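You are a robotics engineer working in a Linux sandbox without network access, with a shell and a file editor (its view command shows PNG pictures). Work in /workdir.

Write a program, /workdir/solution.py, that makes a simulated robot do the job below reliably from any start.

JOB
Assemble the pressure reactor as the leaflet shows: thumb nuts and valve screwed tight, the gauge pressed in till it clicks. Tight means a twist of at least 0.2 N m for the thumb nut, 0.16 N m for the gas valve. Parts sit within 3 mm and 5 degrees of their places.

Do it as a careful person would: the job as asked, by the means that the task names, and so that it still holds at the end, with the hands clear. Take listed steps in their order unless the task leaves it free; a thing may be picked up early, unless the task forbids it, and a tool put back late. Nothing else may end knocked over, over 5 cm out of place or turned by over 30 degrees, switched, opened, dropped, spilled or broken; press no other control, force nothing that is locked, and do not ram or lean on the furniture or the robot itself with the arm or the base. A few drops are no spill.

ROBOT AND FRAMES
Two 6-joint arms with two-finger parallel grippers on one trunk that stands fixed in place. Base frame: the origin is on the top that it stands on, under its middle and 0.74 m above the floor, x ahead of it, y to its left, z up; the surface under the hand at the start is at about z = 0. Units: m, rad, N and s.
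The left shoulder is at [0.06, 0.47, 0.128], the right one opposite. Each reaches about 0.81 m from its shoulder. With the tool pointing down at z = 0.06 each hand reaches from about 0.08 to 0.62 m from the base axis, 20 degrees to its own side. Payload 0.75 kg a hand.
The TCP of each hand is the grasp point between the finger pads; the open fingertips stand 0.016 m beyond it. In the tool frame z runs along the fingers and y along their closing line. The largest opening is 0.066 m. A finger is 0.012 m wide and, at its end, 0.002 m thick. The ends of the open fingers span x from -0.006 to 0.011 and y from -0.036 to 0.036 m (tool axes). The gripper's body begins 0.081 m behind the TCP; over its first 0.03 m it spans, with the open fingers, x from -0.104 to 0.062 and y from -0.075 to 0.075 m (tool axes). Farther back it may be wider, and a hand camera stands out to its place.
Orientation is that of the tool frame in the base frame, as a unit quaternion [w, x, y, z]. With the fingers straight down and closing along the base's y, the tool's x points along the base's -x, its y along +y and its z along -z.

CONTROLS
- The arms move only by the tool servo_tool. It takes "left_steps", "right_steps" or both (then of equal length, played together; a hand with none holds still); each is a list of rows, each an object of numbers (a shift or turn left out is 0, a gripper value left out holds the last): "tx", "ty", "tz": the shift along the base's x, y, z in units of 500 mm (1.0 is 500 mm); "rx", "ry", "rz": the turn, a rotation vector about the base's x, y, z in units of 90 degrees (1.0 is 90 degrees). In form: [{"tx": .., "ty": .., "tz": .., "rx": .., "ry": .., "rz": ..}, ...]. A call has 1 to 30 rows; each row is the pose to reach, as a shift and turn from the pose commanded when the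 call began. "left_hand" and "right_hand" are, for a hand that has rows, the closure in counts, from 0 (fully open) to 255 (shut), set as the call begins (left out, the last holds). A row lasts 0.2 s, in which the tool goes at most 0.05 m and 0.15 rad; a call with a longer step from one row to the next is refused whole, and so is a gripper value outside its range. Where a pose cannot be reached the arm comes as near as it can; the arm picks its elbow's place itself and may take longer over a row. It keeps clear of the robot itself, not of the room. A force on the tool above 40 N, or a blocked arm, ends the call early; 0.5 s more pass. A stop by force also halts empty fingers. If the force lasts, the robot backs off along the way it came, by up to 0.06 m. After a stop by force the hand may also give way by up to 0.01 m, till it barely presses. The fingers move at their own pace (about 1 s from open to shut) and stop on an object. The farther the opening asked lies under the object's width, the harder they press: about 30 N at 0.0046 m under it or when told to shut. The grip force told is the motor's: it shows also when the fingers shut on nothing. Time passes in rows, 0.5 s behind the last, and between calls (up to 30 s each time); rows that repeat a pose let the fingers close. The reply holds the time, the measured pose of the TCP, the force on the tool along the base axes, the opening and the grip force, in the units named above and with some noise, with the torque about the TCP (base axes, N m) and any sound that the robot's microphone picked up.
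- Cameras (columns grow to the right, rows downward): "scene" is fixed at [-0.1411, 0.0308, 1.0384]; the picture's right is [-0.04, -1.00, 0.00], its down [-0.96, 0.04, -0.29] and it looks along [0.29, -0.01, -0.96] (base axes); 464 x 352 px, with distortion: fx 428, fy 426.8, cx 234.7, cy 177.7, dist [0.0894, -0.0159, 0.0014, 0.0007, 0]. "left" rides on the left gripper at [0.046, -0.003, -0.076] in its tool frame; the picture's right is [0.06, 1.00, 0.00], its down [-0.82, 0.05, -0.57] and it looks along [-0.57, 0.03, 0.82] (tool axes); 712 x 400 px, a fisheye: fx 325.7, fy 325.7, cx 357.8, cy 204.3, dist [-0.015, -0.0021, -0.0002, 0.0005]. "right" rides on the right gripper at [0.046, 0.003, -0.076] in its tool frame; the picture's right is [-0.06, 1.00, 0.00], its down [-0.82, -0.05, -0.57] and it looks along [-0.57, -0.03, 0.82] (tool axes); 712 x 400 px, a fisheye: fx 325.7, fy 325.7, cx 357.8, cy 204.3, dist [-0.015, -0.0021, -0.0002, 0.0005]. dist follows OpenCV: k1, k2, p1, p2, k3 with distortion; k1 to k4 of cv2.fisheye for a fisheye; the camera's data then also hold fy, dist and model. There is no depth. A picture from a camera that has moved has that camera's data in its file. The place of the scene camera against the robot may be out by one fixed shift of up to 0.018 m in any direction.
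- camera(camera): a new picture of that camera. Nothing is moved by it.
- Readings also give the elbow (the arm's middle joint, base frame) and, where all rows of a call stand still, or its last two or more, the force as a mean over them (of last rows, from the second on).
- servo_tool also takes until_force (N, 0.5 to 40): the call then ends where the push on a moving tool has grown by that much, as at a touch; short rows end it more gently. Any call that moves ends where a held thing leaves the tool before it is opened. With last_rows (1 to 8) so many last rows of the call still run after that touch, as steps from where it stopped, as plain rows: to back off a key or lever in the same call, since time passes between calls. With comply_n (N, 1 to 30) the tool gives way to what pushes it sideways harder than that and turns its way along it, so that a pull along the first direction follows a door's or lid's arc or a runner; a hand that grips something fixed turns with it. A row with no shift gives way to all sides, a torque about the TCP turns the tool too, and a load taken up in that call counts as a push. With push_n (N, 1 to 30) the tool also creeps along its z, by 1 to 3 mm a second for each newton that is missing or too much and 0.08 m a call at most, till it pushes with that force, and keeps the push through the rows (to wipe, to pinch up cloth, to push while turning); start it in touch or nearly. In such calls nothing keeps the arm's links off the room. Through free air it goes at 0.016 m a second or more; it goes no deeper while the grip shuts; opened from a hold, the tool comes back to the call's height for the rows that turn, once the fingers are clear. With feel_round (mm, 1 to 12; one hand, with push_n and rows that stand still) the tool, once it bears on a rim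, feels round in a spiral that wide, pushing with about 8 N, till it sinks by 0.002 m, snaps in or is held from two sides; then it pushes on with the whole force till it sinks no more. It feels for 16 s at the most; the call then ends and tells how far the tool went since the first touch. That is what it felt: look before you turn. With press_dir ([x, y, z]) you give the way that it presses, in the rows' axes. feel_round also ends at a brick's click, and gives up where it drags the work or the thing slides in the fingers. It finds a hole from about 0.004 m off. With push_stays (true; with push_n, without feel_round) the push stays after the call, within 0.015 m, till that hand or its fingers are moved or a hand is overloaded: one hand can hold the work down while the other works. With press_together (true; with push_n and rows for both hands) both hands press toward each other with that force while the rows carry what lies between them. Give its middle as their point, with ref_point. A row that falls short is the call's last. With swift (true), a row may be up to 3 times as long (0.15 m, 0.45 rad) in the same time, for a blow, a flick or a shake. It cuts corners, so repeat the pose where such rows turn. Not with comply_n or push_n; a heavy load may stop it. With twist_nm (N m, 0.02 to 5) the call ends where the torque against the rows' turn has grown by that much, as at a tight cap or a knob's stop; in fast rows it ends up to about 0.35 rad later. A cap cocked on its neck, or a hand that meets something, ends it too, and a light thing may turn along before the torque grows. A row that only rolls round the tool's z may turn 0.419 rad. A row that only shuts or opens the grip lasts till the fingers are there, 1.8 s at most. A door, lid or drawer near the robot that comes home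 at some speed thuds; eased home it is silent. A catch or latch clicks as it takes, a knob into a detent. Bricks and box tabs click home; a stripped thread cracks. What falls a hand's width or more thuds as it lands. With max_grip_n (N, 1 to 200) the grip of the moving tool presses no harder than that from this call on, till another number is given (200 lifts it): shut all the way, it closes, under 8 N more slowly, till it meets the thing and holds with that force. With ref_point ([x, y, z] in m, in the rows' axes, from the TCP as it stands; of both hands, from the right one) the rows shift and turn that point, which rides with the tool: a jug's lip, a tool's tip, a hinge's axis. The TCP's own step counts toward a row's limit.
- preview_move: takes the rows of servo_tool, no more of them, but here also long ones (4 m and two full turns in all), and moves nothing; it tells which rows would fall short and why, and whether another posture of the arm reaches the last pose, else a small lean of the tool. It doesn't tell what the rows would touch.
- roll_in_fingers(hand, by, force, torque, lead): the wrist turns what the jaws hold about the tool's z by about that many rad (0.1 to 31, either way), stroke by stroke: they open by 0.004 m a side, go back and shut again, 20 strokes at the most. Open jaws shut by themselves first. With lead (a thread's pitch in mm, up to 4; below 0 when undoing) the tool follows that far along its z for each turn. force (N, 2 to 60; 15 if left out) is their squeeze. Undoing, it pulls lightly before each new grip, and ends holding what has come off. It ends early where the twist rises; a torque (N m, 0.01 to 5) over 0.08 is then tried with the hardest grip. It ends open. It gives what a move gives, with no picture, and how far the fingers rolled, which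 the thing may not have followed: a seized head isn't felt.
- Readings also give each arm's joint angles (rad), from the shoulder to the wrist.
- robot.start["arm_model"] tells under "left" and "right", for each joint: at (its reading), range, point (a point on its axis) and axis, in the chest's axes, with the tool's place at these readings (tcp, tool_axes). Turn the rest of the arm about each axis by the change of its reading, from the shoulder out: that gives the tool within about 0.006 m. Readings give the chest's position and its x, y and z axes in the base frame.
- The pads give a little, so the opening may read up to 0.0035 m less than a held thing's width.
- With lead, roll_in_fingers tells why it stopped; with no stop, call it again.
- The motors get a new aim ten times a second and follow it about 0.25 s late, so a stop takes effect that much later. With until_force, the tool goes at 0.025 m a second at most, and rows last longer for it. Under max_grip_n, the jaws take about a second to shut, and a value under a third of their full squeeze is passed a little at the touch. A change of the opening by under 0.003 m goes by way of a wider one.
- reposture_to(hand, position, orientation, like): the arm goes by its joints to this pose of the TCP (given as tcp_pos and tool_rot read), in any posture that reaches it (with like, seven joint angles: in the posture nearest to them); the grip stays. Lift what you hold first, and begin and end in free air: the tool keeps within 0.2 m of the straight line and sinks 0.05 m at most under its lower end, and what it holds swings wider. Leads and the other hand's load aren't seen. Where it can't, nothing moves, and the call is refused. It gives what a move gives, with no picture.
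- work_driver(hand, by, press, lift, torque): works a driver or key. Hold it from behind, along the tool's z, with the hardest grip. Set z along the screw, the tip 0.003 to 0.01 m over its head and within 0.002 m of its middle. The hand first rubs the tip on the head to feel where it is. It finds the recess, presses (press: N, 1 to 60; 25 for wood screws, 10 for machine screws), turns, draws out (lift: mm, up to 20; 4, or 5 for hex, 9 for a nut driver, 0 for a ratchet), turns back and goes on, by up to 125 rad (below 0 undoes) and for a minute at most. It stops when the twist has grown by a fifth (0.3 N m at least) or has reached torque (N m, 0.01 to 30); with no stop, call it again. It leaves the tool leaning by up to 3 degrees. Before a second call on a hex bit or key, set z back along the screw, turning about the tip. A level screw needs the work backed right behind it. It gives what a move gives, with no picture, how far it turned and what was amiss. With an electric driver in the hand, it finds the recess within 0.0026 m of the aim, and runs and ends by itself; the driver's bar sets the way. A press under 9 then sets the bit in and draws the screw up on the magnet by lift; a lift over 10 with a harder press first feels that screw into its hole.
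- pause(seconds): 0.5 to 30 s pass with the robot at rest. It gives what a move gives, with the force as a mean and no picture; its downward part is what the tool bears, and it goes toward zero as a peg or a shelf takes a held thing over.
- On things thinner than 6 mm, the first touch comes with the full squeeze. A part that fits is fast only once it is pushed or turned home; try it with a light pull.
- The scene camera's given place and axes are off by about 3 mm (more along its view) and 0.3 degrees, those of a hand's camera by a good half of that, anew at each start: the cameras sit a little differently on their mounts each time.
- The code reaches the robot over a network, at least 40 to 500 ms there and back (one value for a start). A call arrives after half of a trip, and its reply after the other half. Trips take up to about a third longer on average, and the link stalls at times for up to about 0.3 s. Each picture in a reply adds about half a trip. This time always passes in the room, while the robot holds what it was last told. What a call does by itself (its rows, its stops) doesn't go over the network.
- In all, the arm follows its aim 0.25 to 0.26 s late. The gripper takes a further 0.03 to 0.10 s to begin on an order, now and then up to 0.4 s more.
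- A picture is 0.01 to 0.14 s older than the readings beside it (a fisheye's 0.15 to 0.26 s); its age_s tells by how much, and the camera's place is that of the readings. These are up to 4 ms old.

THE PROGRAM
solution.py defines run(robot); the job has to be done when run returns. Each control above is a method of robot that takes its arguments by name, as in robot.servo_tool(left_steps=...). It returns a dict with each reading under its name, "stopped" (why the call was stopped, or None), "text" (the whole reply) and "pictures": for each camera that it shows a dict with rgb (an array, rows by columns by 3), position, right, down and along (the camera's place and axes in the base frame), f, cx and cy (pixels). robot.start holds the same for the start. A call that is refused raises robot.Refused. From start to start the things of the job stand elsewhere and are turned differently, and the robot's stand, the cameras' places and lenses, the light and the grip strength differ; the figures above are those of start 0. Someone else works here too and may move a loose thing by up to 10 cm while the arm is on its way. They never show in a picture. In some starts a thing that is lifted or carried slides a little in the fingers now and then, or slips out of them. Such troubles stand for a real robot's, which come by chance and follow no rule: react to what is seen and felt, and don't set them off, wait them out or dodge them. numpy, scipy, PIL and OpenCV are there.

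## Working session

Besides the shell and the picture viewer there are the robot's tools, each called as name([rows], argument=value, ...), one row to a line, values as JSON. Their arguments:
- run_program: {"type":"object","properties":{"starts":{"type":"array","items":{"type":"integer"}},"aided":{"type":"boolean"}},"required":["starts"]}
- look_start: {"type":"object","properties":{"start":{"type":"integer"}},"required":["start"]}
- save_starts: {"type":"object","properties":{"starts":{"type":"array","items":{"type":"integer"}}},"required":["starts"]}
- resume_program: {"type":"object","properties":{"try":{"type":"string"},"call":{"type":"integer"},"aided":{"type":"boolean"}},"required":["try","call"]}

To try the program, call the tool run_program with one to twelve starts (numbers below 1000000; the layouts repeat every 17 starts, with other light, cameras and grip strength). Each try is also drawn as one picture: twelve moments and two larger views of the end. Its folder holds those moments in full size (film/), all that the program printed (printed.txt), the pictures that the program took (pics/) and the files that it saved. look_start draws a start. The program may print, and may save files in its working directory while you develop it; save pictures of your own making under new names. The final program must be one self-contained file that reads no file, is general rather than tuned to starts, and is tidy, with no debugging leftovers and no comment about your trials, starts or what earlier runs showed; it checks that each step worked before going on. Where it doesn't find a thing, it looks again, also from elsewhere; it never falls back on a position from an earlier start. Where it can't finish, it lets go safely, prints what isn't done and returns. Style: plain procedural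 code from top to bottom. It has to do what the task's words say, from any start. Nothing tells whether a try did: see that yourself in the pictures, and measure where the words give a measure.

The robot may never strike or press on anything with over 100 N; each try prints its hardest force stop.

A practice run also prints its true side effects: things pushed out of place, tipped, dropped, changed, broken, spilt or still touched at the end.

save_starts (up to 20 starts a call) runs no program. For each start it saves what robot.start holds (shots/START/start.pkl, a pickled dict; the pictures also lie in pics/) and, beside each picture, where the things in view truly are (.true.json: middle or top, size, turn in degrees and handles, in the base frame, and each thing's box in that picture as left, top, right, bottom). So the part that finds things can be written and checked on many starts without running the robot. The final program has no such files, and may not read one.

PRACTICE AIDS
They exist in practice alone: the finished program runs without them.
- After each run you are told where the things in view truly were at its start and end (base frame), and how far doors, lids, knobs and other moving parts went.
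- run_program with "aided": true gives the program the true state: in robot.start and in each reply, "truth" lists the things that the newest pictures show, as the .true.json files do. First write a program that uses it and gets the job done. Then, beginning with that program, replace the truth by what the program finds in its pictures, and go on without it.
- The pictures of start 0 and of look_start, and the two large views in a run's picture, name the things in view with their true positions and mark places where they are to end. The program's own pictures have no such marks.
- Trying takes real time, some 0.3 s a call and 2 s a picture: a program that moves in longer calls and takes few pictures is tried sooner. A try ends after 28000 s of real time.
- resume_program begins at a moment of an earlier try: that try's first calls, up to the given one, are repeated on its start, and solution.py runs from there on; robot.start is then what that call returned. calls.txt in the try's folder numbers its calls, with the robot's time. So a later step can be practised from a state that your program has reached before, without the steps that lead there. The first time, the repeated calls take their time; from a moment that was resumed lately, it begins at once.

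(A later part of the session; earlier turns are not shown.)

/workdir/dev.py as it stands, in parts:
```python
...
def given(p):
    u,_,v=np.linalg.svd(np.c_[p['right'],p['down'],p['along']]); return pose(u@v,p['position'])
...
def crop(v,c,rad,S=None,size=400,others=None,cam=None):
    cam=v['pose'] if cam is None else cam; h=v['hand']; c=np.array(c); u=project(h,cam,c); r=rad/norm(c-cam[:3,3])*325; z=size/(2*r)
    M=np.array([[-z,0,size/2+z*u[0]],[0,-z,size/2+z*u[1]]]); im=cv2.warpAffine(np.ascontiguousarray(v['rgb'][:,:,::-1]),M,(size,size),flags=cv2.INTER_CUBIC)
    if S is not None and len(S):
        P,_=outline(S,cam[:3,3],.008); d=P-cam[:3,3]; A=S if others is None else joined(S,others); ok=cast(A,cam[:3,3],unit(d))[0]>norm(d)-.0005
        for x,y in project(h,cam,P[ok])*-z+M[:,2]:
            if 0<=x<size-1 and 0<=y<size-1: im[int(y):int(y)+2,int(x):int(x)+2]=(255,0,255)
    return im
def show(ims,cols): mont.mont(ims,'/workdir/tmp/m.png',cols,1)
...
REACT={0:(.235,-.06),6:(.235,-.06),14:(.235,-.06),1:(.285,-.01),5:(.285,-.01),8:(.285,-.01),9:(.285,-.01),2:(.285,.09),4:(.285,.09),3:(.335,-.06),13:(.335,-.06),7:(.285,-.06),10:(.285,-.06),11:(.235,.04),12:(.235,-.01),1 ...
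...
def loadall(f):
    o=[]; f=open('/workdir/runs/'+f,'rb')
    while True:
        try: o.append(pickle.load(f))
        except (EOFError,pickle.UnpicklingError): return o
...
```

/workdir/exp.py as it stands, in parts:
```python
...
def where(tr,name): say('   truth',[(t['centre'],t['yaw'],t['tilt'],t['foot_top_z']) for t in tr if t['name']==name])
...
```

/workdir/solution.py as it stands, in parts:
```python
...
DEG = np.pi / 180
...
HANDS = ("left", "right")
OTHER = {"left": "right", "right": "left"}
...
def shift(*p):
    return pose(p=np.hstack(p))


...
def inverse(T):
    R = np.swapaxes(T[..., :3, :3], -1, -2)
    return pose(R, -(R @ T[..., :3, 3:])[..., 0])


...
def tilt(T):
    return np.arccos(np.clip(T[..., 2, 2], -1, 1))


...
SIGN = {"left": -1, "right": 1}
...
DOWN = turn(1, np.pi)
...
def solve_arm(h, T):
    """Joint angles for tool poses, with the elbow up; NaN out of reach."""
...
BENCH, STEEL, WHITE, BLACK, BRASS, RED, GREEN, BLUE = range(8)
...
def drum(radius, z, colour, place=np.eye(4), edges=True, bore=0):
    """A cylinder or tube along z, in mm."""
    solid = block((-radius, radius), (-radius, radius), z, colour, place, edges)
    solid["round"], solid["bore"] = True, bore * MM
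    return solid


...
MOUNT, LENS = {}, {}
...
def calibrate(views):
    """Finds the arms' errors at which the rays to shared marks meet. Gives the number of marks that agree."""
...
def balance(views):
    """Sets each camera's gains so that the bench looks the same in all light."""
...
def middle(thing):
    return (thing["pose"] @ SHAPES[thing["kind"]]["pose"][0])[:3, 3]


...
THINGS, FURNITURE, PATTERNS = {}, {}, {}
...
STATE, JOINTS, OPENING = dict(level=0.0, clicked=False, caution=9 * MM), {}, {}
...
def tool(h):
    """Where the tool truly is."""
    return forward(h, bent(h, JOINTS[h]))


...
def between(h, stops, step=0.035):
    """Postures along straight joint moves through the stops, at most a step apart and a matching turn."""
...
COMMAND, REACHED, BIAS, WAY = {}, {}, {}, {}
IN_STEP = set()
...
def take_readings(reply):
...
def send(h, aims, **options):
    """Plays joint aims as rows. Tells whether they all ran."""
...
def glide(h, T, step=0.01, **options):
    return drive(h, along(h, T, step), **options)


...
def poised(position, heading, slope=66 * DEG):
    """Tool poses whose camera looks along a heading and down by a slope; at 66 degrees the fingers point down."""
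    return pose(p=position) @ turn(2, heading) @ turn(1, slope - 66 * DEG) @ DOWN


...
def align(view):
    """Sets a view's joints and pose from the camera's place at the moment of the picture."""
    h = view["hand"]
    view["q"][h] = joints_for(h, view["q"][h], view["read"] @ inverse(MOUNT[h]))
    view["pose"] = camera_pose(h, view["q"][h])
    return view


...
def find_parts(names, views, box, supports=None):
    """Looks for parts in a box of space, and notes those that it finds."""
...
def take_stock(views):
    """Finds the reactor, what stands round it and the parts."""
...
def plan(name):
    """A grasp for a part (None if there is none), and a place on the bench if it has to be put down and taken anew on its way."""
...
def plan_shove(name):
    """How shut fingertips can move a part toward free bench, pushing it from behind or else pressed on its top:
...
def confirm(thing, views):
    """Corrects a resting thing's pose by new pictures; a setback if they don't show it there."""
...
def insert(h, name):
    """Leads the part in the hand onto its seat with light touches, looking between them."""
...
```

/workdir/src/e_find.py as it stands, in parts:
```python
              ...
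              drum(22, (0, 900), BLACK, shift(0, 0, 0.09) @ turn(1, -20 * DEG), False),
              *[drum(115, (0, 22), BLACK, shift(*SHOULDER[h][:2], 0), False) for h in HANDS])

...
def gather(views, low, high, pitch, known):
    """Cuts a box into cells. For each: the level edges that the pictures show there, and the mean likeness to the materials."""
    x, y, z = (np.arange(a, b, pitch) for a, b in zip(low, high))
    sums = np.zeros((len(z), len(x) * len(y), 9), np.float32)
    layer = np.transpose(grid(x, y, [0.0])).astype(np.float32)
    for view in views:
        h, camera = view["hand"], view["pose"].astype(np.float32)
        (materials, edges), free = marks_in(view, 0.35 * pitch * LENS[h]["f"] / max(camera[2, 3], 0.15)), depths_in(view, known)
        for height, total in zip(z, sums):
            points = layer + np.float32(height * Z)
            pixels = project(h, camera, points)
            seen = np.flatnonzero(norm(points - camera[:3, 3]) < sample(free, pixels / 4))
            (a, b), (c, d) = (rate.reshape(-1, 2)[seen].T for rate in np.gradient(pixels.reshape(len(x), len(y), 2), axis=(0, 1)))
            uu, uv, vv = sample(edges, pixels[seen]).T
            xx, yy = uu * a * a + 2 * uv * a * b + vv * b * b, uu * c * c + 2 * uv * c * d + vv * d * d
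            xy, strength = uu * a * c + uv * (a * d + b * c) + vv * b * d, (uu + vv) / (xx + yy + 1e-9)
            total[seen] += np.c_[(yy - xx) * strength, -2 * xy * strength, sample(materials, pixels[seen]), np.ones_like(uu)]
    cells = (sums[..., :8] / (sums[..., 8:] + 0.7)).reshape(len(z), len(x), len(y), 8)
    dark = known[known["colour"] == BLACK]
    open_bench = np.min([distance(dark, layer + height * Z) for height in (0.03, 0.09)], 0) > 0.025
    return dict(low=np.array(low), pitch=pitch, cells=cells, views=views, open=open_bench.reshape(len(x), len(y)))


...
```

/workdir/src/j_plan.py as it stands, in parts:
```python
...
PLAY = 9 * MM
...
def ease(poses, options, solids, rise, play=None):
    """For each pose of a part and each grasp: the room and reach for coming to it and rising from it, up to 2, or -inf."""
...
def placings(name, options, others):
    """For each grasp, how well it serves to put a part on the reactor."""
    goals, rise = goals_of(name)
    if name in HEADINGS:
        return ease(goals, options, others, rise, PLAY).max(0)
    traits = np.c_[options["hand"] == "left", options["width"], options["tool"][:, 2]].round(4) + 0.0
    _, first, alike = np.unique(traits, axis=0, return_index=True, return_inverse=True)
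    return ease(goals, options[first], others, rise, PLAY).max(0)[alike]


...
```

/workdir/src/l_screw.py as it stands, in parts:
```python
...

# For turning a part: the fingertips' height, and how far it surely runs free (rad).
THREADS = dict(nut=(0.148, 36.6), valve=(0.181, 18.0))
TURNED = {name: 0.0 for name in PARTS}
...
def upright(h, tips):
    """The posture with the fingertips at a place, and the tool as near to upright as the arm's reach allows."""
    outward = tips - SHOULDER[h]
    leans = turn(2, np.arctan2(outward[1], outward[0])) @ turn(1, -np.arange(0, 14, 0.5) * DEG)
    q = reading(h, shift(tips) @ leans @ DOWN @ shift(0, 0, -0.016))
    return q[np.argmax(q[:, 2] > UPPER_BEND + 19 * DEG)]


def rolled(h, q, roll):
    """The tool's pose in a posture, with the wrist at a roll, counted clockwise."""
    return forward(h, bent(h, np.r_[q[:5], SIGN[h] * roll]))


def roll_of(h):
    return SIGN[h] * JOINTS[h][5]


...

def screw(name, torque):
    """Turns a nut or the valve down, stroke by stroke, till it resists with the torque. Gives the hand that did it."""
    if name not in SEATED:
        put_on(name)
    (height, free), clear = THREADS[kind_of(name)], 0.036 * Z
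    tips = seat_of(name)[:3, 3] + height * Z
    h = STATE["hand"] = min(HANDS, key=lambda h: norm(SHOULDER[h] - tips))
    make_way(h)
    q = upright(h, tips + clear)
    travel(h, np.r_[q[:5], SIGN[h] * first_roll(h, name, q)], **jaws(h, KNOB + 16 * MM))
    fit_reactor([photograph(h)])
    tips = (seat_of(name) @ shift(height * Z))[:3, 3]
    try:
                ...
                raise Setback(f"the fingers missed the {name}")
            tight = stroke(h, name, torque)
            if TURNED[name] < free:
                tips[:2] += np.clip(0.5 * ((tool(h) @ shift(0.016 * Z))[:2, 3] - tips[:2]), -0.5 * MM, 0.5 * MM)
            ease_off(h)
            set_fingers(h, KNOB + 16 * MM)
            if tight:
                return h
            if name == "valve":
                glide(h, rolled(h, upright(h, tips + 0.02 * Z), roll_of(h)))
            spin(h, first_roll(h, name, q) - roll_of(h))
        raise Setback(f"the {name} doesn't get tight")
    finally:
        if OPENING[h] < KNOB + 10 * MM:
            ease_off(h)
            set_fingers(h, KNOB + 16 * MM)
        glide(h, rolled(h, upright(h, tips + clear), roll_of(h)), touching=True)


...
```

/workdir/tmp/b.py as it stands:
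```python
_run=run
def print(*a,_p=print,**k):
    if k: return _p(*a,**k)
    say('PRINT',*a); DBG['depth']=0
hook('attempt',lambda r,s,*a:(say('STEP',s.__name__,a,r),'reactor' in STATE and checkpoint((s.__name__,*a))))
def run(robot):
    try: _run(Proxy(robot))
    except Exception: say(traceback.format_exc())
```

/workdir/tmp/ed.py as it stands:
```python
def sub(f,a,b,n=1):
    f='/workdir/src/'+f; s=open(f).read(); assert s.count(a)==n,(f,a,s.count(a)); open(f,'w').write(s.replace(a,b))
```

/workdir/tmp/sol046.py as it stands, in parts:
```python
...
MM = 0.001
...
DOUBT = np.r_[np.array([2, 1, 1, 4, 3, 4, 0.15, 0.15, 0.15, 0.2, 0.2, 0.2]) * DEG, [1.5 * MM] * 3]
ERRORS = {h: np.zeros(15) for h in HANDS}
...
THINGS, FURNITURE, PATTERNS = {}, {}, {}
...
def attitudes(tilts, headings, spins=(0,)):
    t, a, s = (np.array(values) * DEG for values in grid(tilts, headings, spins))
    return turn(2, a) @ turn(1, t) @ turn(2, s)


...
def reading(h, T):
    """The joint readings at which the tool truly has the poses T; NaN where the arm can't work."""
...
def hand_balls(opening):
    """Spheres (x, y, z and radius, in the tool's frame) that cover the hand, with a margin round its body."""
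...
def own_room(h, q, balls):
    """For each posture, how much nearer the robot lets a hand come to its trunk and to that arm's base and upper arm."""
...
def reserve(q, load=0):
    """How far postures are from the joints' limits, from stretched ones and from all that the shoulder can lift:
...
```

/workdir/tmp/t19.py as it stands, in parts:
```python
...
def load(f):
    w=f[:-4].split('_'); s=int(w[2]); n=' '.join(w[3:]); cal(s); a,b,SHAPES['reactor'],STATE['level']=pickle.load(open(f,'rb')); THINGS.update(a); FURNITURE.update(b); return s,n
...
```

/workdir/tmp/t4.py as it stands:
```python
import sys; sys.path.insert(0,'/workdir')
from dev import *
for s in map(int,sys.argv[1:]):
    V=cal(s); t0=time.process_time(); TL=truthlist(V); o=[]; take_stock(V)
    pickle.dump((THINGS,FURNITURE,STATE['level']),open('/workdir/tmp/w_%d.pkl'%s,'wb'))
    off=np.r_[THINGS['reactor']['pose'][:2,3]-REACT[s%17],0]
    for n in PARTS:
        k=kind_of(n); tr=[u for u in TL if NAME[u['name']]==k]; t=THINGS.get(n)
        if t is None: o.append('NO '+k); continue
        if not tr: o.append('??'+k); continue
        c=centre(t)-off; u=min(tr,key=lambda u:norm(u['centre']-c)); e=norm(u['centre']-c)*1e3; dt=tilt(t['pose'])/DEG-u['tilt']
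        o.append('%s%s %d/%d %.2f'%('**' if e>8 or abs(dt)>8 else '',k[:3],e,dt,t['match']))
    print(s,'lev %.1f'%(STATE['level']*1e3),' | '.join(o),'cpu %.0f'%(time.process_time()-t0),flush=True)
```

```bash
cd /workdir && python3 - <<'E'
import sys; sys.path.insert(0,'tmp')
from ed import sub
sub('e_find.py','drum(115, (0, 22), BLACK','drum(115, (0, 1), BLACK')
sub('e_find.py','for height in (0.03, 0.09)], 0) > 0.025','for height in (0.01, 0.09)], 0) > 0.025')
sub('l_screw.py','''# For turning a part: the fingertips' height, and how far it surely runs free (rad).
THREADS = dict(nut=(0.148, 36.6), valve=(0.181, 18.0))''','''# For turning a part: the fingertips' height, how far it surely runs free (rad), and how far they rise to go back.
THREADS = dict(nut=(0.148, 36.6, 0.007), valve=(0.181, 18.0, 0.02))''')
sub('l_screw.py','''    (height, free), clear = THREADS''','''    (height, free, rise), clear = THREADS''')
sub('l_screw.py','''            if name == "valve":
                glide(h, rolled(h, upright(h, tips + 0.02 * Z), roll_of(h)))
''','''            glide(h, rolled(h, upright(h, tips + rise * Z), roll_of(h)))
''')
sub('l_screw.py','''        glide(h, rolled(h, upright(h, tips + clear), roll_of(h)), touching=True)
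''','''        draw_up(h, tips + clear)
''')
sub('l_screw.py','''def screw(name, torque):''','''def draw_up(h, tips):
    """Lifts the open fingers to a place; if they are caught, after rolling them free."""
    roll = roll_of(h)
    for way in (0.25, -0.25, 0.25):
        if h not in IN_STEP:
            send(h, [JOINTS[h] + SIGN[h] * np.clip(roll + way - roll_of(h), -0.4, 0.4) * np.eye(6)[5]])
        if glide(h, rolled(h, upright(h, tips), roll_of(h)), touching=True):
            return


def screw(name, torque):''')
E
cat src/*.py > solution.py; head -64 dev.py
```

```text
# dev loader: all src files in one namespace + log conversion
import glob,pickle,time,sys,json,mont
exec(compile(''.join(open(f).read() for f in sorted(glob.glob('/workdir/src/*.py'))),'/workdir/tmp/all.py','exec'))
open('/workdir/tmp/all.py','w').write(''.join(open(f).read() for f in sorted(glob.glob('/workdir/src/*.py'))))
np.set_printoptions(linewidth=200,suppress=True,precision=2)
def readq_(r,h):
    q=np.delete(np.array(r[h+'_joint angles']),2); w,x,y,z=r[h+'_tool_rot']
    T=pose(Rotation.from_quat([x,y,z,w]).as_matrix(),r[h+'_tcp_pos'])
    W=np.r_[[1/.0006]*3,[1/.0001]*3]; F=forward(h,q); J=jacobian(h,q,F[:3,3])
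    return q+np.linalg.lstsq(np.vstack([J*W[:,None],np.eye(6)/.0003]),np.r_[difference(T,F)*W,np.zeros(6)],rcond=None)[0]
def given(p):
    u,_,v=np.linalg.svd(np.c_[p['right'],p['down'],p['along']]); return pose(u@v,p['position'])
def oldviews(run):
    V=[]; r=pickle.load(open('/workdir/shots/%d/start.pkl'%int(run.split('start')[1]),'rb'))
    for h in HANDS: MOUNT[h]=inverse(forward(h,readq_(r,h)))@given(r['pictures'][h])
    for e in pickle.load(open('/workdir/runs/%s/log.pkl'%run,'rb')):
        h=e['h']; p=e['pic']; q={s:readq_(e['r'],s) for s in HANDS}
        LENS[h]=dict({k:p[k] for k in('f','fy','cx','cy','dist')},size=p['rgb'].shape[1::-1])
        MOUNT.setdefault(h,inverse(forward(h,q[h]))@given(p))
        F=forward(h,q[h]); W=np.r_[[1/.0002]*3,[1/.00006]*3]; q[h]=q[h]+np.linalg.lstsq(np.vstack([jacobian(h,q[h],F[:3,3])*W[:,None],np.eye(6)/.003]),np.r_[difference(given(p)@inverse(MOUNT[h]),F)*W,np.zeros(6)],rcond=None)[0]
        V.append(dict(hand=h,rgb=p['rgb'],q=q,opening={s:e['r'][s+'_opening'] for s in HANDS},pose=camera_pose(h,q[h]),truth=e.get('truth'),tag=e.get('tag'),given=given(p)))
    return V
def reset():
    MOUNT.clear()
    for h in HANDS: ERRORS[h]=np.zeros(15)
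def crop(v,c,rad,S=None,size=400,others=None,cam=None):
    cam=v['pose'] if cam is None else cam; h=v['hand']; c=np.array(c); u=project(h,cam,c); r=rad/norm(c-cam[:3,3])*325; z=size/(2*r)
    M=np.array([[-z,0,size/2+z*u[0]],[0,-z,size/2+z*u[1]]]); im=cv2.warpAffine(np.ascontiguousarray(v['rgb'][:,:,::-1]),M,(size,size),flags=cv2.INTER_CUBIC)
    if S is not None and len(S):
        P,_=outline(S,cam[:3,3],.008); d=P-cam[:3,3]; A=S if others is None else joined(S,others); ok=cast(A,cam[:3,3],unit(d))[0]>norm(d)-.0005
        for x,y in project(h,cam,P[ok])*-z+M[:,2]:
            if 0<=x<size-1 and 0<=y<size-1: im[int(y):int(y)+2,int(x):int(x)+2]=(255,0,255)
    return im
def show(ims,cols): mont.mont(ims,'/workdir/tmp/m.png',cols,1)
NAME={'white liner':'liner','liner lid':'lid','red gasket':'gasket','reactor head':'head','thumb nut':'nut','gas valve':'valve','pressure gauge':'gauge','parts board':'board'}
REACT={0:(.235,-.06),6:(.235,-.06),14:(.235,-.06),1:(.285,-.01),5:(.285,-.01),8:(.285,-.01),9:(.285,-.01),2:(.285,.09),4:(.285,.09),3:(.335,-.06),13:(.335,-.06),7:(.285,-.06),10:(.285,-.06),11:(.235,.04),12:(.235,-.01),16:(.235,-.01),15:(.335,-.01)}
CENTRE=dict(liner=[0,0,.0455],lid=[0,0,.0075],gasket=[0,0,.003],head=[0,0,.021],nut=[0,0,.0155],valve=[.008,0,.03],gauge=[0,0,.0375],board=[0,0,.012],reactor=[0,0,0])
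def centre(t): return apply(t['pose'],np.array([CENTRE[t['kind']]]))[0]
def truthlist(V):
    seen={}
    for v in V:
        for t in v['truth'] or []:
            if t['name'] in NAME: seen[(t['name'],tuple(np.round(t['centre'],2)))]=t
    o=[]
    for t in seen.values():
        if all(t['name']!=u['name'] or norm(np.array(t['centre'])-u['centre'])>.01 for u in o): o.append(t)
    return o
def truththings(V,s):
    o=[body('reactor',shift(*REACT[s%17],0))]; o[0]['true']=np.r_[REACT[s%17],0]
    for t in truthlist(V):
        k=NAME[t['name']]
        if t['tilt']>5: continue
        R=turn(2,(t['yaw']+dict(board=90,gauge=-90).get(k,0))*DEG); c=np.array(t['centre'])
        if k=='board': c[2]=.012
        o.append(body(k,shift(c)@R@shift(-np.array(CENTRE[k])))); o[-1]['true']=c
    return o
def scan(s):
    f=sorted(glob.glob('/workdir/runs/*_start%d/scan.pkl'%s))[-1]; V,L,M=pickle.load(open(f,'rb')); LENS.update(L); MOUNT.update(M)
    for h in HANDS: ERRORS[h]=np.zeros(15); GAIN[h]=np.ones(3); HELD[h]=None; LOAD[h]=0
    THINGS.clear(); FURNITURE.clear(); JOINTS.update(V[-1]['q']); OPENING.update(V[-1]['opening'])
    for v in V: align(v)
    return V
import os
SCANS=list(range(102,120))+[122]
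```

```bash
cd /workdir && python3 - <<'E'
import sys; sys.path.insert(0,'tmp')
from ed import sub
sub('l_screw.py','''    roll = roll_of(h)
    for way in (0.25, -0.25, 0.25):
        if h not in IN_STEP:
            send(h, [JOINTS[h] + SIGN[h] * np.clip(roll + way - roll_of(h), -0.4, 0.4) * np.eye(6)[5]])
''','''    for angle in (0.25, -0.5, 0.5):
        if h not in IN_STEP:
            send(h, between(h, [COMMAND[h], COMMAND[h] + SIGN[h] * angle * np.eye(6)[5]], 0.047)[1:])
''')
E
cat src/*.py > solution.py; cat >> solution.py <<'E'
_send=send
def send(h,aims,**k):
    r=_send(h,aims,**k); R=STATE['reply']; print(len(aims),r,R['left_tcp_pos'],R['left_contact_force'],R['left_wrist_torque'],round(roll_of(h),2),R['stopped']); return r
def run(robot):
    STATE['robot']=robot; take_readings(robot.start); h='left'
    COMMAND[h]=REACHED[h]=JOINTS[h]; BIAS[h]=np.zeros(6); WAY[h]=np.zeros(6)
    tips=(tool(h)@shift(0,0,.016))[:3,3]+[0.003,0,.044]
    draw_up(h,tips); robot.camera(camera='left')
E
```

```text
(no output)
```

resume_program(try="046_start206", call=514)

```text
start 206: the program ran to its end; ended at 975 s after 3 calls; force stops 0; side effects: none; picture: runs/048_start206/film.png
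truly, at the start (base frame, m): white liner middle [0.395, 0.383, 0.046], turned 78.0 degrees; liner lid middle [0.259, 0.453, 0.008], turned -63.0 degrees; red gasket middle [0.137, 0.251, 0.029], turned -76.0 degrees; reactor head middle [0.244, 0.278, 0.041], turned -76.0 degrees; thumb nut middle [0.389, 0.154, 0.016], turned 154.0 degrees; thumb nut middle [0.186, 0.046, 0.016], turned -145.0 degrees; thumb nut middle [0.336, 0.009, 0.016], turned -149.0 degrees; thumb nut middle [0.09, -0.012, 0.016], turned -80.0 degrees; gas valve middle [0.332, -0.201, 0.042], turned 20.0 degrees; pressure gauge middle [0.25, 0.012, 0.038], turned -17.0 degrees; green sample tube middle [0.309, -0.415, 0.101], turned -90.0 degrees; yellow sample tube middle [0.257, -0.415, 0.101], turned -90.0 degrees; red sample tube middle [0.361, -0.415, 0.101], turned -90.0 degrees; blue sample tube middle [0.413, -0.415, 0.101], turned -90.0 degrees; tube holder middle [0.335, -0.415, 0.026], turned -90.0 degrees; parts board middle [0.2, 0.267, 0.016], turned -76.0 degrees
truly, at the end (base frame, m): reactor head middle [0.286, 0.089, 0.139], turned -90.0 degrees; thumb nut middle [0.314, 0.119, 0.142], turned 135.0 degrees; thumb nut middle [0.314, 0.061, 0.142], turned -179.0 degrees; thumb nut middle [0.256, 0.119, 0.149], turned -67.0 degrees; thumb nut middle [0.256, 0.061, 0.142], turned -69.0 degrees; gas valve middle [0.332, -0.201, 0.042], turned 20.0 degrees; pressure gauge middle [0.25, 0.012, 0.038], turned -17.0 degrees; yellow sample tube middle [0.257, -0.415, 0.101], turned -90.0 degrees; green sample tube middle [0.309, -0.415, 0.101], turned -90.0 degrees; parts board middle [0.2, 0.267, 0.016], turned -76.0 degrees; red sample tube middle [0.361, -0.415, 0.101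], turned -90.0 degrees; blue sample tube middle [0.413, -0.415, 0.101], turned -90.0 degrees; tube holder middle [0.335, -0.415, 0.026], turned -90.0 degrees; leaflet middle [0.521, -0.03, 0.133], turned -91.0 degrees; parts board middle [0.286, -0.149, 0.012], turned -86.0 degrees
2 True [0.2471, 0.1209, 0.1557] [-0.6, 0.6, -0.8] [0.08, 0.01, -0.04] -2.1 None
5 True [0.2524, 0.1185, 0.2044] [-1.3, -0.2, -2.8] [-0.08, -0.09, -0.01] -2.13 None
```

```bash
cd /workdir && cat src/*.py > solution.py && cat >> dev.py <<'E'
def picviews(run):
    c=loadall('045_start183/ck.pkl')[0]; MOUNT.update(c['MOUNT']); V={}; q={}
    for f in sorted(glob.glob('/workdir/runs/%s/pics/*t.json'%run),key=lambda f:int(os.path.basename(f).split('_')[0])):
        n,h=os.path.basename(f)[:-5].split('_'); p=json.load(open(f)); rgb=np.ascontiguousarray(cv2.imread(f[:-4]+'png')[...,::-1])
        LENS[h]=dict({k:p[k] for k in('f','fy','cx','cy','dist')},size=rgb.shape[1::-1])
        q={s:solve_arm(s,poised([0.17,-SIGN[s]*.31,.27],SIGN[s]*30*DEG)) for s in HANDS}; q[h]=solve_arm(h,given(p)@inverse(MOUNT[h]))
        shut=rgb[300:380,320:345].mean()<55 and rgb[300:380,375:400].mean()<55
        if int(n): V[int(n)]=align(dict(hand=h,rgb=rgb,read=given(p),q=q,opening={h:.004 if shut else .066,OTHER[h]:.066},n=int(n)))
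    JOINTS.update(q); OPENING.update(left=.066,right=.066)
    return V
E
cat > tmp/t49.py <<'E'
import sys; sys.path.insert(0,'/workdir')
from dev import *
V=picviews('046_start203'); S=[V[n] for n in sorted(V)[:20]]
print(calibrate(S)); balance(S); take_stock(S)
for v in V.values(): align(v)
for n,t in THINGS.items(): print(n,middle(t)*1e3,round(t.get('match',0),2))
g,r=plan('lid'); print('plan',g['hand'],tilt(g['tool']@DOWN)/DEG,r)
t=THINGS['lid']; confirm(t,[V[106]]); print(middle(t)*1e3); confirm(t,[V[106],V[109]]); print(middle(t)*1e3,STATE['level'])
place=middle(THINGS.pop('lid'))
find_parts(['lid'],[V[120],V[123],V[126]],(np.r_[place[:2]-.16,0],np.r_[place[:2]+.16,.106])); t=THINGS['lid']; print(middle(t)*1e3,t['match'],tilt(t['pose'])/DEG)
g,r=plan('lid'); print('plan',g is not None and (g['hand'],tilt(g['tool']@DOWN)/DEG,(t['pose']@g['tool'])[:3,2]),r)
try: h,T,p,w=plan_shove('lid'); print(h,T,p,w)
except Setback as e: print(e)
E
python3 tmp/t49.py
```

```text
1118Traceback (most recent call last):
  File "/workdir/tmp/t49.py", line 4, in <module>
    print(calibrate(S)); balance(S); take_stock(S)
                                     ~~~~~~~~~~^^^
  File "/workdir/tmp/all.py", line 1230, in take_stock
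    raise Setback(f"the {kind} wasn't found")
dev.Setback: the reactor wasn't found
```

```bash
cd /workdir && cat > tmp/t50.py <<'E'
import sys; sys.path.insert(0,'/workdir')
from dev import *
V=picviews('046_start203'); S=[V[n] for n in sorted(V)[:20]]
print([v['opening'][v['hand']] for v in S]); print(calibrate(S)); print(ERRORS['left']/DOUBT,ERRORS['right']/DOUBT)
for r in ('045_start183','045_start182','045_start181'): print(loadall(r+'/ck.pkl')[0]['MOUNT']['left'][:3].ravel()*100)
print([v['q'][v['hand']] for v in S][:3])
E
python3 tmp/t50.py
```

```text
[0.066, 0.066, 0.066, 0.066, 0.066, 0.066, 0.066, 0.066, 0.066, 0.066, 0.066, 0.066, 0.066, 0.066, 0.066, 0.066, 0.066, 0.066, 0.066, 0.066]
1118
[ 0.4   0.36 -0.4  -0.74  0.67 -0.14 -0.41 -0.18  0.01 -0.27 -0.36 -0.27  0.22 -0.07 -0.42] [-0.2  -0.23 -0.22  0.38  0.28  1.44  0.01  0.26  0.54 -0.36  0.41  0.29  0.64 -0.46 -0.61]
[  5.95 -81.66 -57.41   4.64  99.82   4.88   3.39  -0.27   0.03 -57.51  81.81  -7.62]
[  6.04 -81.62 -57.46   4.66  99.82   4.92   3.5   -0.27  -0.03 -57.56  81.77  -7.62]
[  5.91 -81.65 -57.44   4.64  99.83   4.84   3.38  -0.27   0.02 -57.54  81.79  -7.62]
[array([ 0.89, -0.54,  2.25,  0.35,  0.94,  2.49]), array([ 1.39,  0.23,  1.25, -0.17,  1.88,  2.5 ]), array([ 0.2 , -0.15,  1.78,  0.5 ,  1.83,  1.04])]
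```

```bash
cd /workdir && sed -i 's/shut=rgb\[300:380,320:345\].*/shut=rgb[200:330,290:325].mean()<60 and rgb[200:330,400:435].mean()<60/' dev.py && python3 tmp/t50.py | head -1; python3 tmp/t49.py
```

```text
[0.004, 0.004, 0.004, 0.004, 0.004, 0.004, 0.004, 0.004, 0.004, 0.004, 0.004, 0.004, 0.004, 0.004, 0.004, 0.004, 0.004, 0.004, 0.004, 0.004]
965
reactor [232.87  -8.33   4.67] 0.66
leaflet [460.24 -87.06 134.03] 0.85
first board [ 238.81 -236.79    5.21] 0.74
second board [119.85 195.97   3.84] 0.68
head [164.83 198.66  23.06] 0.69
gasket [ 54.96 191.31  27.76] 0.8
stand [ 55.3  191.27  17.76] 0
liner [308.28 313.71  45.22] 0.82
lid [ 29.2  334.22   9.19] 0.69
first nut [ 192.92 -238.17   36.81] 0.89
second nut [154.58  82.88  23.72] 0.83
third nut [  54.9  -201.02   24.46] 0.81
fourth nut [ 38.24 -76.4   23.89] 0.77
valve [109.98 -54.55  30.72] 0.72
gauge [  45.9  -248.67   10.05] 0.73
plan left 24.000000000000004 None
[ 25.1  338.19   6.05]
[ 29.45 334.84   9.04] -0.0010062283546423143
[ 24.7  386.15   9.49] 0.5755113339582698 0.5638059572970573
plan False None
the lid can't be reached where it is
```

```bash
cd /workdir && cat > solution.py <<'E'
def run(robot):
    def lid(r): return [t['centre'] for t in r.get('truth') or [] if 'lid' in t['name']]
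    print(robot.start["text"][:330], robot.start["text"][-200:])
    print(lid(robot.camera(camera="left")))
    r=robot.servo_tool(left_steps=[{"tx":0}],left_hand=255); print(r["text"][:260], r["text"][-100:])
    print(lid(robot.camera(camera="left")))
E
```

```text
(no output)
```

resume_program(try="046_start203", call=93, aided=true)

```text
start 203: the program ran to its end; ended at 216 s after 3 calls; force stops 0; side effects: none; picture: runs/049_start203/film.png
truly, at the start (base frame, m): white liner middle [0.312, 0.311, 0.046], turned -107.0 degrees; liner lid middle [0.033, 0.333, 0.008], turned -86.0 degrees; red gasket middle [0.058, 0.189, 0.029], turned -86.0 degrees; reactor head middle [0.168, 0.197, 0.041], turned -86.0 degrees; thumb nut middle [0.157, 0.081, 0.016], turned 94.0 degrees; thumb nut middle [0.196, -0.239, 0.028], turned 65.0 degrees; gas valve middle [0.096, -0.053, 0.03], turned -13.0 degrees; pressure gauge middle [0.038, -0.244, 0.011], turned -117.0 degrees; red sample tube middle [0.311, -0.513, 0.101], turned -90.0 degrees; green sample tube middle [0.259, -0.515, 0.101], turned -90.0 degrees; blue sample tube middle [0.363, -0.515, 0.101], turned -90.0 degrees; yellow sample tube middle [0.207, -0.516, 0.101], turned -90.0 degrees; tube holder middle [0.285, -0.515, 0.026], turned -90.0 degrees; parts board middle [0.241, -0.238, 0.012], turned -120.0 degrees; parts board middle [0.123, 0.194, 0.016], turned -86.0 degrees; leaflet middle [0.484, -0.8, 0.133], turned -90.0 degrees
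truly, at the end (base frame, m): white liner middle [0.235, -0.01, 0.078], turned -168.0 degrees; liner lid middle [0.028, 0.385, 0.008], turned -77.0 degrees; red gasket middle [0.058, 0.189, 0.029], turned -86.0 degrees; reactor head middle [0.168, 0.197, 0.041], turned -86.0 degrees; thumb nut middle [0.196, -0.239, 0.028], turned 65.0 degrees; thumb nut middle [0.058, -0.202, 0.016], turned 22.0 degrees; thumb nut middle [0.041, -0.078, 0.016], turned 175.0 degrees; gas valve middle [0.096, -0.053, 0.03], turned -13.0 degrees; pressure gauge middle [0.038, -0.244, 0.011], turned -117.0 degrees; parts board middle [0.123, 0.194, 0.016], turned -86.0 degrees; yellow sample tube middle [0.207, -0.516, 0.101], turned -90.0 degrees; green sample tube middle [0.259, -0.515, 0.101], turned -90.0 degrees; parts board middle [0.241, -0.238, 0.012], turned -120.0 degrees; red sample tube middle [0.311, -0.513, 0.101], turned -90.0 degrees; blue sample tube middle [0.363, -0.515, 0.101], turned -90.0 degrees; tube holder middle [0.285, -0.515, 0.026], turned -90.0 degrees
time: 213.5
left_tcp_pos: [0.0215, 0.3269, 0.0178]
left_tool_rot: [-0.158, 0.671, 0.713, 0.13]
left_contact_force: [-0.1, -0.2, -0.6]
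left_wrist_torque: [-0.08, 0.02, 0.05]
left_opening: 0.0603
left_grip_force: 0.0
left_joint angles: [1.698, -0.087, 0.0, 2.539, 0.113, 1.093, 0.113]
left_elbow: [0.0549, 0.4386, 0.4344]
right_tcp_ elbow: [0.004, -0.556, 0.4166]
left joints allow a turn about the tool's z of: [0.873, -0.524]
chest position: [0.0001, -0.0002, 0.1281]
chest axes: [[1.0, 0.0, 0.0], [0.0, 1.0, 0.0], [0.0, 0.0, 1.0]]
[[0.028, 0.385, 0.008]]
time: 215.7
left_tcp_pos: [0.0216, 0.3277, 0.0178]
left_tool_rot: [-0.157, 0.671, 0.713, 0.131]
left_contact_force: [-0.9, -2.7, -0.2]
left_mean force: [-0.55, -2.38, -0.8]
left_wrist_torque: [0.05, 0.0, -0.03]
left_opening: 0.0
left_grip_force: 16.6
left_join  position: [0.0001, -0.0002, 0.1281]
chest axes: [[1.0, 0.0, 0.0], [0.0, 1.0, 0.0], [0.0, 0.0, 1.0]]
[[0.028, 0.385, 0.008]]
```

```bash
cd /workdir && cat src/*.py > solution.py; cat >> tmp/t49.py <<'E'
pickle.dump((THINGS,FURNITURE,STATE,ERRORS,MOUNT),open('tmp/s203.pkl','wb'))
E
python3 tmp/t49.py >/dev/null; cat > tmp/t51.py <<'E'
import sys; sys.path.insert(0,'/workdir')
from dev import *
for a,b in zip((THINGS,FURNITURE,STATE,ERRORS,MOUNT),pickle.load(open('tmp/s203.pkl','rb'))): a.update(b)
t=THINGS['lid']; c=middle(t)
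for dy in (0,-10,-18):
  for tl in (0,15,30,45,60,70):
    tools=shift(c+[0,dy*MM,.006])@attitudes([tl],range(0,360,15),range(0,360,30))@DOWN@shift(0,0,-.016)
    q=reading('left',tools); ok=~np.isnan(q).any(1)
    if not ok.any(): print(dy,tl,'none'); continue
    g=own_room('left',q[ok],hand_balls(0)); k=g.argmax()
    print(dy,tl,'own %.1f'%(g[k]*1e3),'res %.2f'%reserve(q[ok])[k],tools[ok][k][:3,2],q[ok][k])
E
python3 tmp/t51.py
```

```text
0 0 own -61.5 res 0.22 [-0. -0. -1.] [ 1.96 -0.78  2.89  0.05  1.    0.41]
0 15 own -48.9 res 0.51 [-0.13  0.22 -0.97] [ 1.61 -0.52  2.8   0.21  1.06 -0.02]
0 30 own -38.3 res 1.00 [ 0.    0.5  -0.87] [ 1.74 -0.19  2.65  0.15  1.17  0.14]
0 45 own -28.7 res 0.48 [-0.18  0.68 -0.71] [1.54 0.05 2.55 0.23 1.29 2.76]
0 60 own -21.8 res 0.63 [-0.22  0.84 -0.5 ] [1.51 0.29 2.44 0.24 1.42 2.72]
0 70 own -20.6 res 1.00 [ 0.    0.94 -0.34] [1.68 0.45 2.35 0.17 1.54 0.05]
-10 0 own -51.2 res 0.29 [-0. -0. -1.] [ 1.92 -0.72  2.87  0.05  0.96  0.37]
-10 15 own -38.9 res 0.61 [-0.13  0.22 -0.97] [ 1.61 -0.48  2.77  0.21  1.04 -0.03]
-10 30 own -28.3 res 1.00 [ 0.    0.5  -0.87] [ 1.73 -0.16  2.61  0.14  1.17  0.13]
-10 45 own -18.7 res 0.47 [-0.18  0.68 -0.71] [1.54 0.07 2.52 0.23 1.3  2.76]
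-10 60 own -11.8 res 1.00 [-0.22  0.84 -0.5 ] [ 1.51  0.31  2.41  0.24  1.44 -0.42]
-10 70 own -10.6 res 1.00 [ 0.    0.94 -0.34] [1.68 0.47 2.31 0.16 1.56 0.06]
-18 0 own -43.0 res 0.35 [-0. -0. -1.] [ 1.89 -0.68  2.85  0.05  0.94  0.35]
-18 15 own -30.9 res 0.80 [ 0.    0.26 -0.97] [ 1.78 -0.39  2.72  0.12  1.04  0.19]
-18 30 own -20.3 res 1.00 [ 0.    0.5  -0.87] [ 1.72 -0.13  2.59  0.14  1.18  0.13]
-18 45 own -10.7 res 1.00 [-0.18  0.68 -0.71] [ 1.54  0.09  2.49  0.23  1.31 -0.38]
-18 60 own -3.8 res 1.00 [-0.22  0.84 -0.5 ] [ 1.51  0.32  2.38  0.24  1.45 -0.42]
-18 70 own -2.5 res 1.00 [ 0.    0.94 -0.34] [1.67 0.48 2.28 0.16 1.58 0.06]
```

```bash
cd /workdir && tail -n +850 runs/046_start201/calls.txt | awk '{printf "%s", substr($4,1,1)}'; echo; ls runs/046_start201/pics | grep png | sort -n | tail -52 | tr '\n' ' '
```

```text
sssssssssssccsscsscssssssssscsccsssssccsssssssssssssssssssssccssssssssssssssssssssssssccssssssssssssssssssssssssscsccsssssssssssssssssssssssssccssssssssssccssssssssssssssssssssssssccsssssssssssssssssssssssssscsccsssssssssssssccssssssssssssssssssssssssssccsssssssssssssssssssssssspspsssscsssssscscsscscscssssssscsssssscscsscscscssssssscsccsssccsssssssssssssccsss
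846_right.png 857_left.png 858_right.png 861_right.png 920_left.png 921_right.png 924_right.png 927_right.png 937_left.png 939_left.png 940_right.png 946_left.png 947_right.png 969_left.png 970_right.png 996_left.png 997_right.png 1023_left.png 1025_left.png 1026_right.png 1053_left.png 1054_right.png 1065_left.png 1066_right.png 1091_left.png 1092_right.png 1119_left.png 1121_left.png 1122_right.png 1137_left.png 1138_right.png 1165_left.png 1166_right.png 1198_right.png 1206_right.png 1208_right.png 1211_right.png 1213_right.png 1215_right.png 1223_right.png 1230_right.png 1232_right.png 1235_right.png 1237_right.png 1239_right.png 1248_left.png 1250_left.png 1251_right.png 1255_left.png 1256_right.png 1270_left.png 1271_right.png 
```

```bash
cd /workdir && cat > tmp/t52.py <<'E'
import sys; sys.path.insert(0,'/workdir')
from dev import *
run=sys.argv[1]; V=picviews(run); s=int(run.split('start')[1]); S=[V[n] for n in sorted(V)[:20]]; calibrate(S)
for v in V.values(): align(v)
show([crop(V[int(n)],[*REACT[s%17],float(sys.argv[2])],.07,None,330) for n in sys.argv[3:]],5)
E
python3 tmp/t52.py 046_start201 .22 937 939 940 946 947 969 970 996 1023 1025 1026 1053 1119 1121 1165
```

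```text
(no output)
```

View /workdir/tmp/m.png

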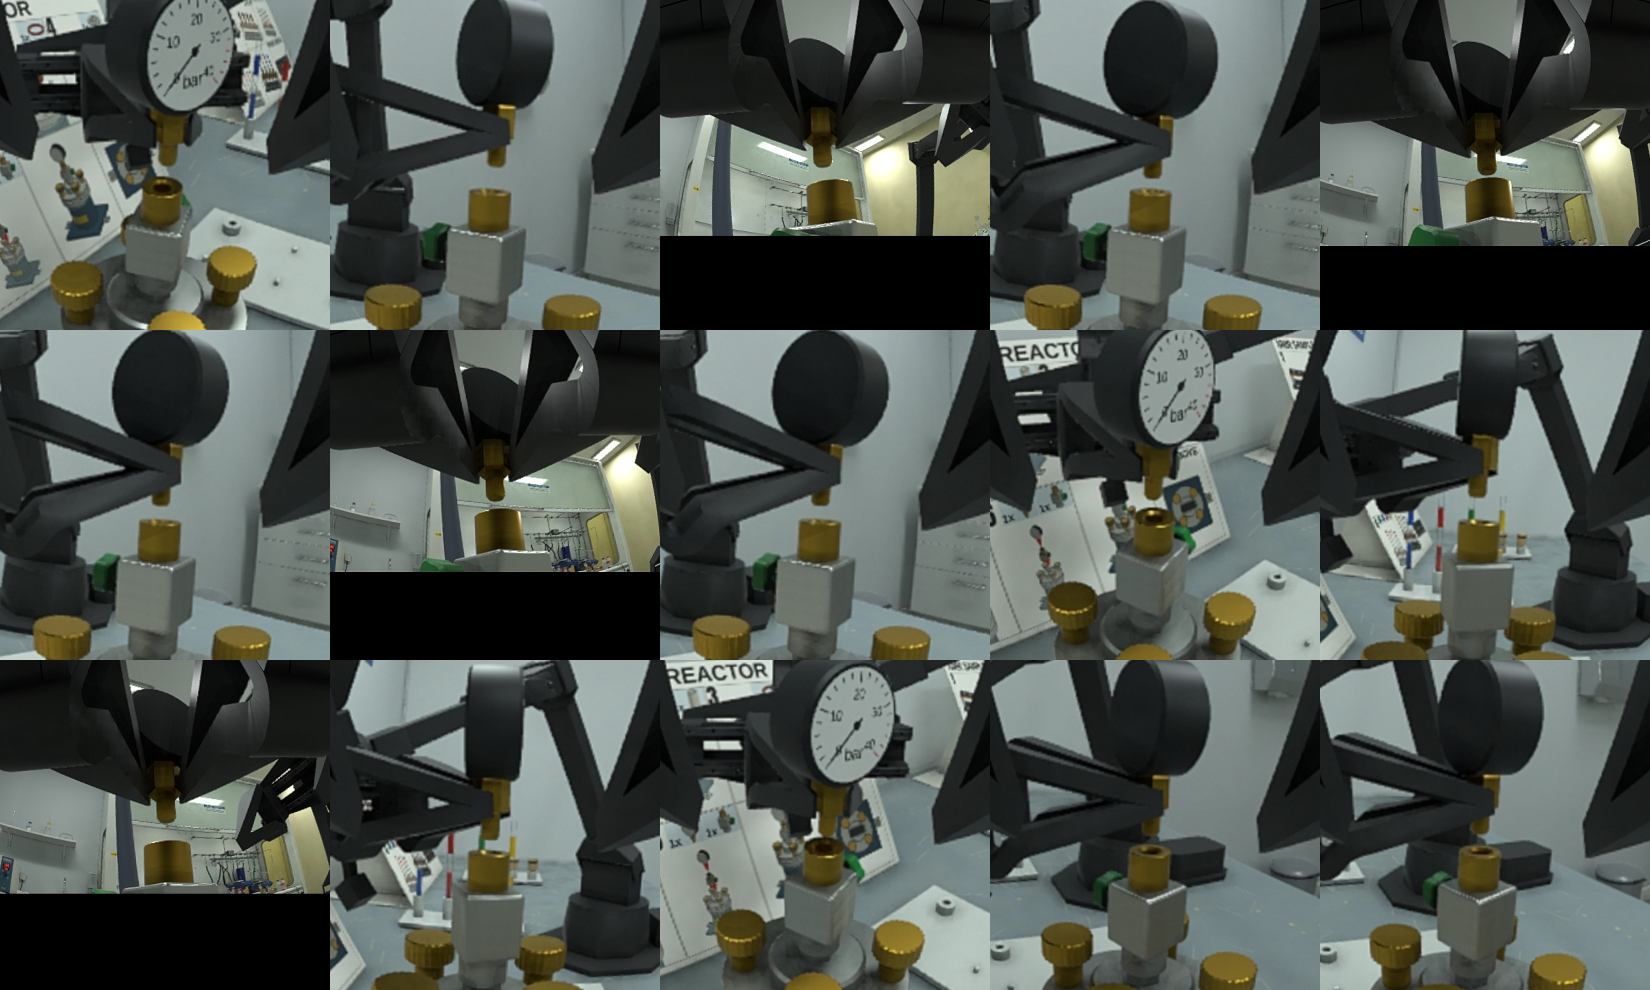

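```bash
cd /workdir && python3 - <<'E'
import sys; sys.path.insert(0,'tmp')
from ed import sub
sub('j_plan.py','''        return ease(goals, options, others, rise, PLAY).max(0)
''','''        by_stem = options["width"] < 0.02
        return np.where(by_stem, -np.inf, ease(goals, options, others, rise, PLAY).max(0))
''')
E
cat src/*.py tmp/dbg.py tmp/b.py > solution.py; (timeout 550 python3 tmp/t4.py 102 105 108 118 > tmp/o1 &  timeout 550 python3 tmp/t4.py 116 119 122 110 > tmp/o2; wait); cat tmp/o1 tmp/o2
```

```text
102 lev -2.3 hea 5/0 0.62 | gas 4/2 0.73 | lin 4/0 0.75 | lid 5/1 0.80 | nut 1/0 0.69 | nut 3/1 0.72 | nut 3/0 0.77 | nut 3/0 0.59 | val 2/0 0.71 | gau 4/-2 0.64 cpu 24
105 lev -0.1 hea 2/0 0.67 | gas 2/1 0.84 | lin 4/0 0.77 | lid 5/1 0.83 | nut 2/0 0.88 | nut 1/0 0.86 | nut 3/1 0.89 | nut 3/1 0.87 | val 4/2 0.51 | gau 2/0 0.81 cpu 20
108 lev -1.1 hea 1/0 0.71 | gas 1/1 0.80 | lin 0/0 0.86 | lid 2/1 0.68 | nut 2/0 0.87 | nut 0/-1 0.62 | nut 2/0 0.77 | nut 1/0 0.75 | val 1/0 0.69 | gau 2/0 0.66 cpu 20
118 lev 0.9 hea 1/0 0.69 | gas 1/1 0.82 | lin 2/0 0.80 | lid 2/1 0.69 | nut 2/1 0.89 | nut 1/0 0.85 | nut 1/0 0.79 | nut 1/0 0.68 | val 2/0 0.70 | gau 2/-1 0.70 cpu 20
116 lev -1.2 hea 3/0 0.63 | gas 3/1 0.63 | lin 4/0 0.74 | lid 4/0 0.73 | nut 2/0 0.88 | nut 3/0 0.87 | nut 5/0 0.88 | nut 3/0 0.73 | val 4/1 0.71 | gau 6/1 0.66 cpu 25
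119 lev 0.0 hea 4/0 0.65 | gas 4/2 0.78 | lin 4/0 0.78 | lid 3/1 0.75 | nut 1/0 0.82 | nut 3/1 0.79 | nut 1/0 0.62 | nut 4/1 0.72 | val 2/0 0.71 | gau 2/0 0.75 cpu 22
122 lev -0.2 hea 2/0 0.68 | gas 3/1 0.80 | lin 4/0 0.82 | lid 4/0 0.75 | nut 2/1 0.86 | nut 3/1 0.81 | nut 1/0 0.83 | nut 2/2 0.78 | val 2/0 0.59 | gau 1/0 0.83 cpu 23
110 lev -0.1 hea 1/0 0.67 | gas 2/1 0.78 | lin 2/0 0.86 | lid 3/0 0.69 | nut 2/0 0.80 | nut 3/0 0.82 | nut 2/-1 0.79 | nut 4/0 0.76 | val 4/0 0.72 | gau 5/1 0.78 cpu 20
```

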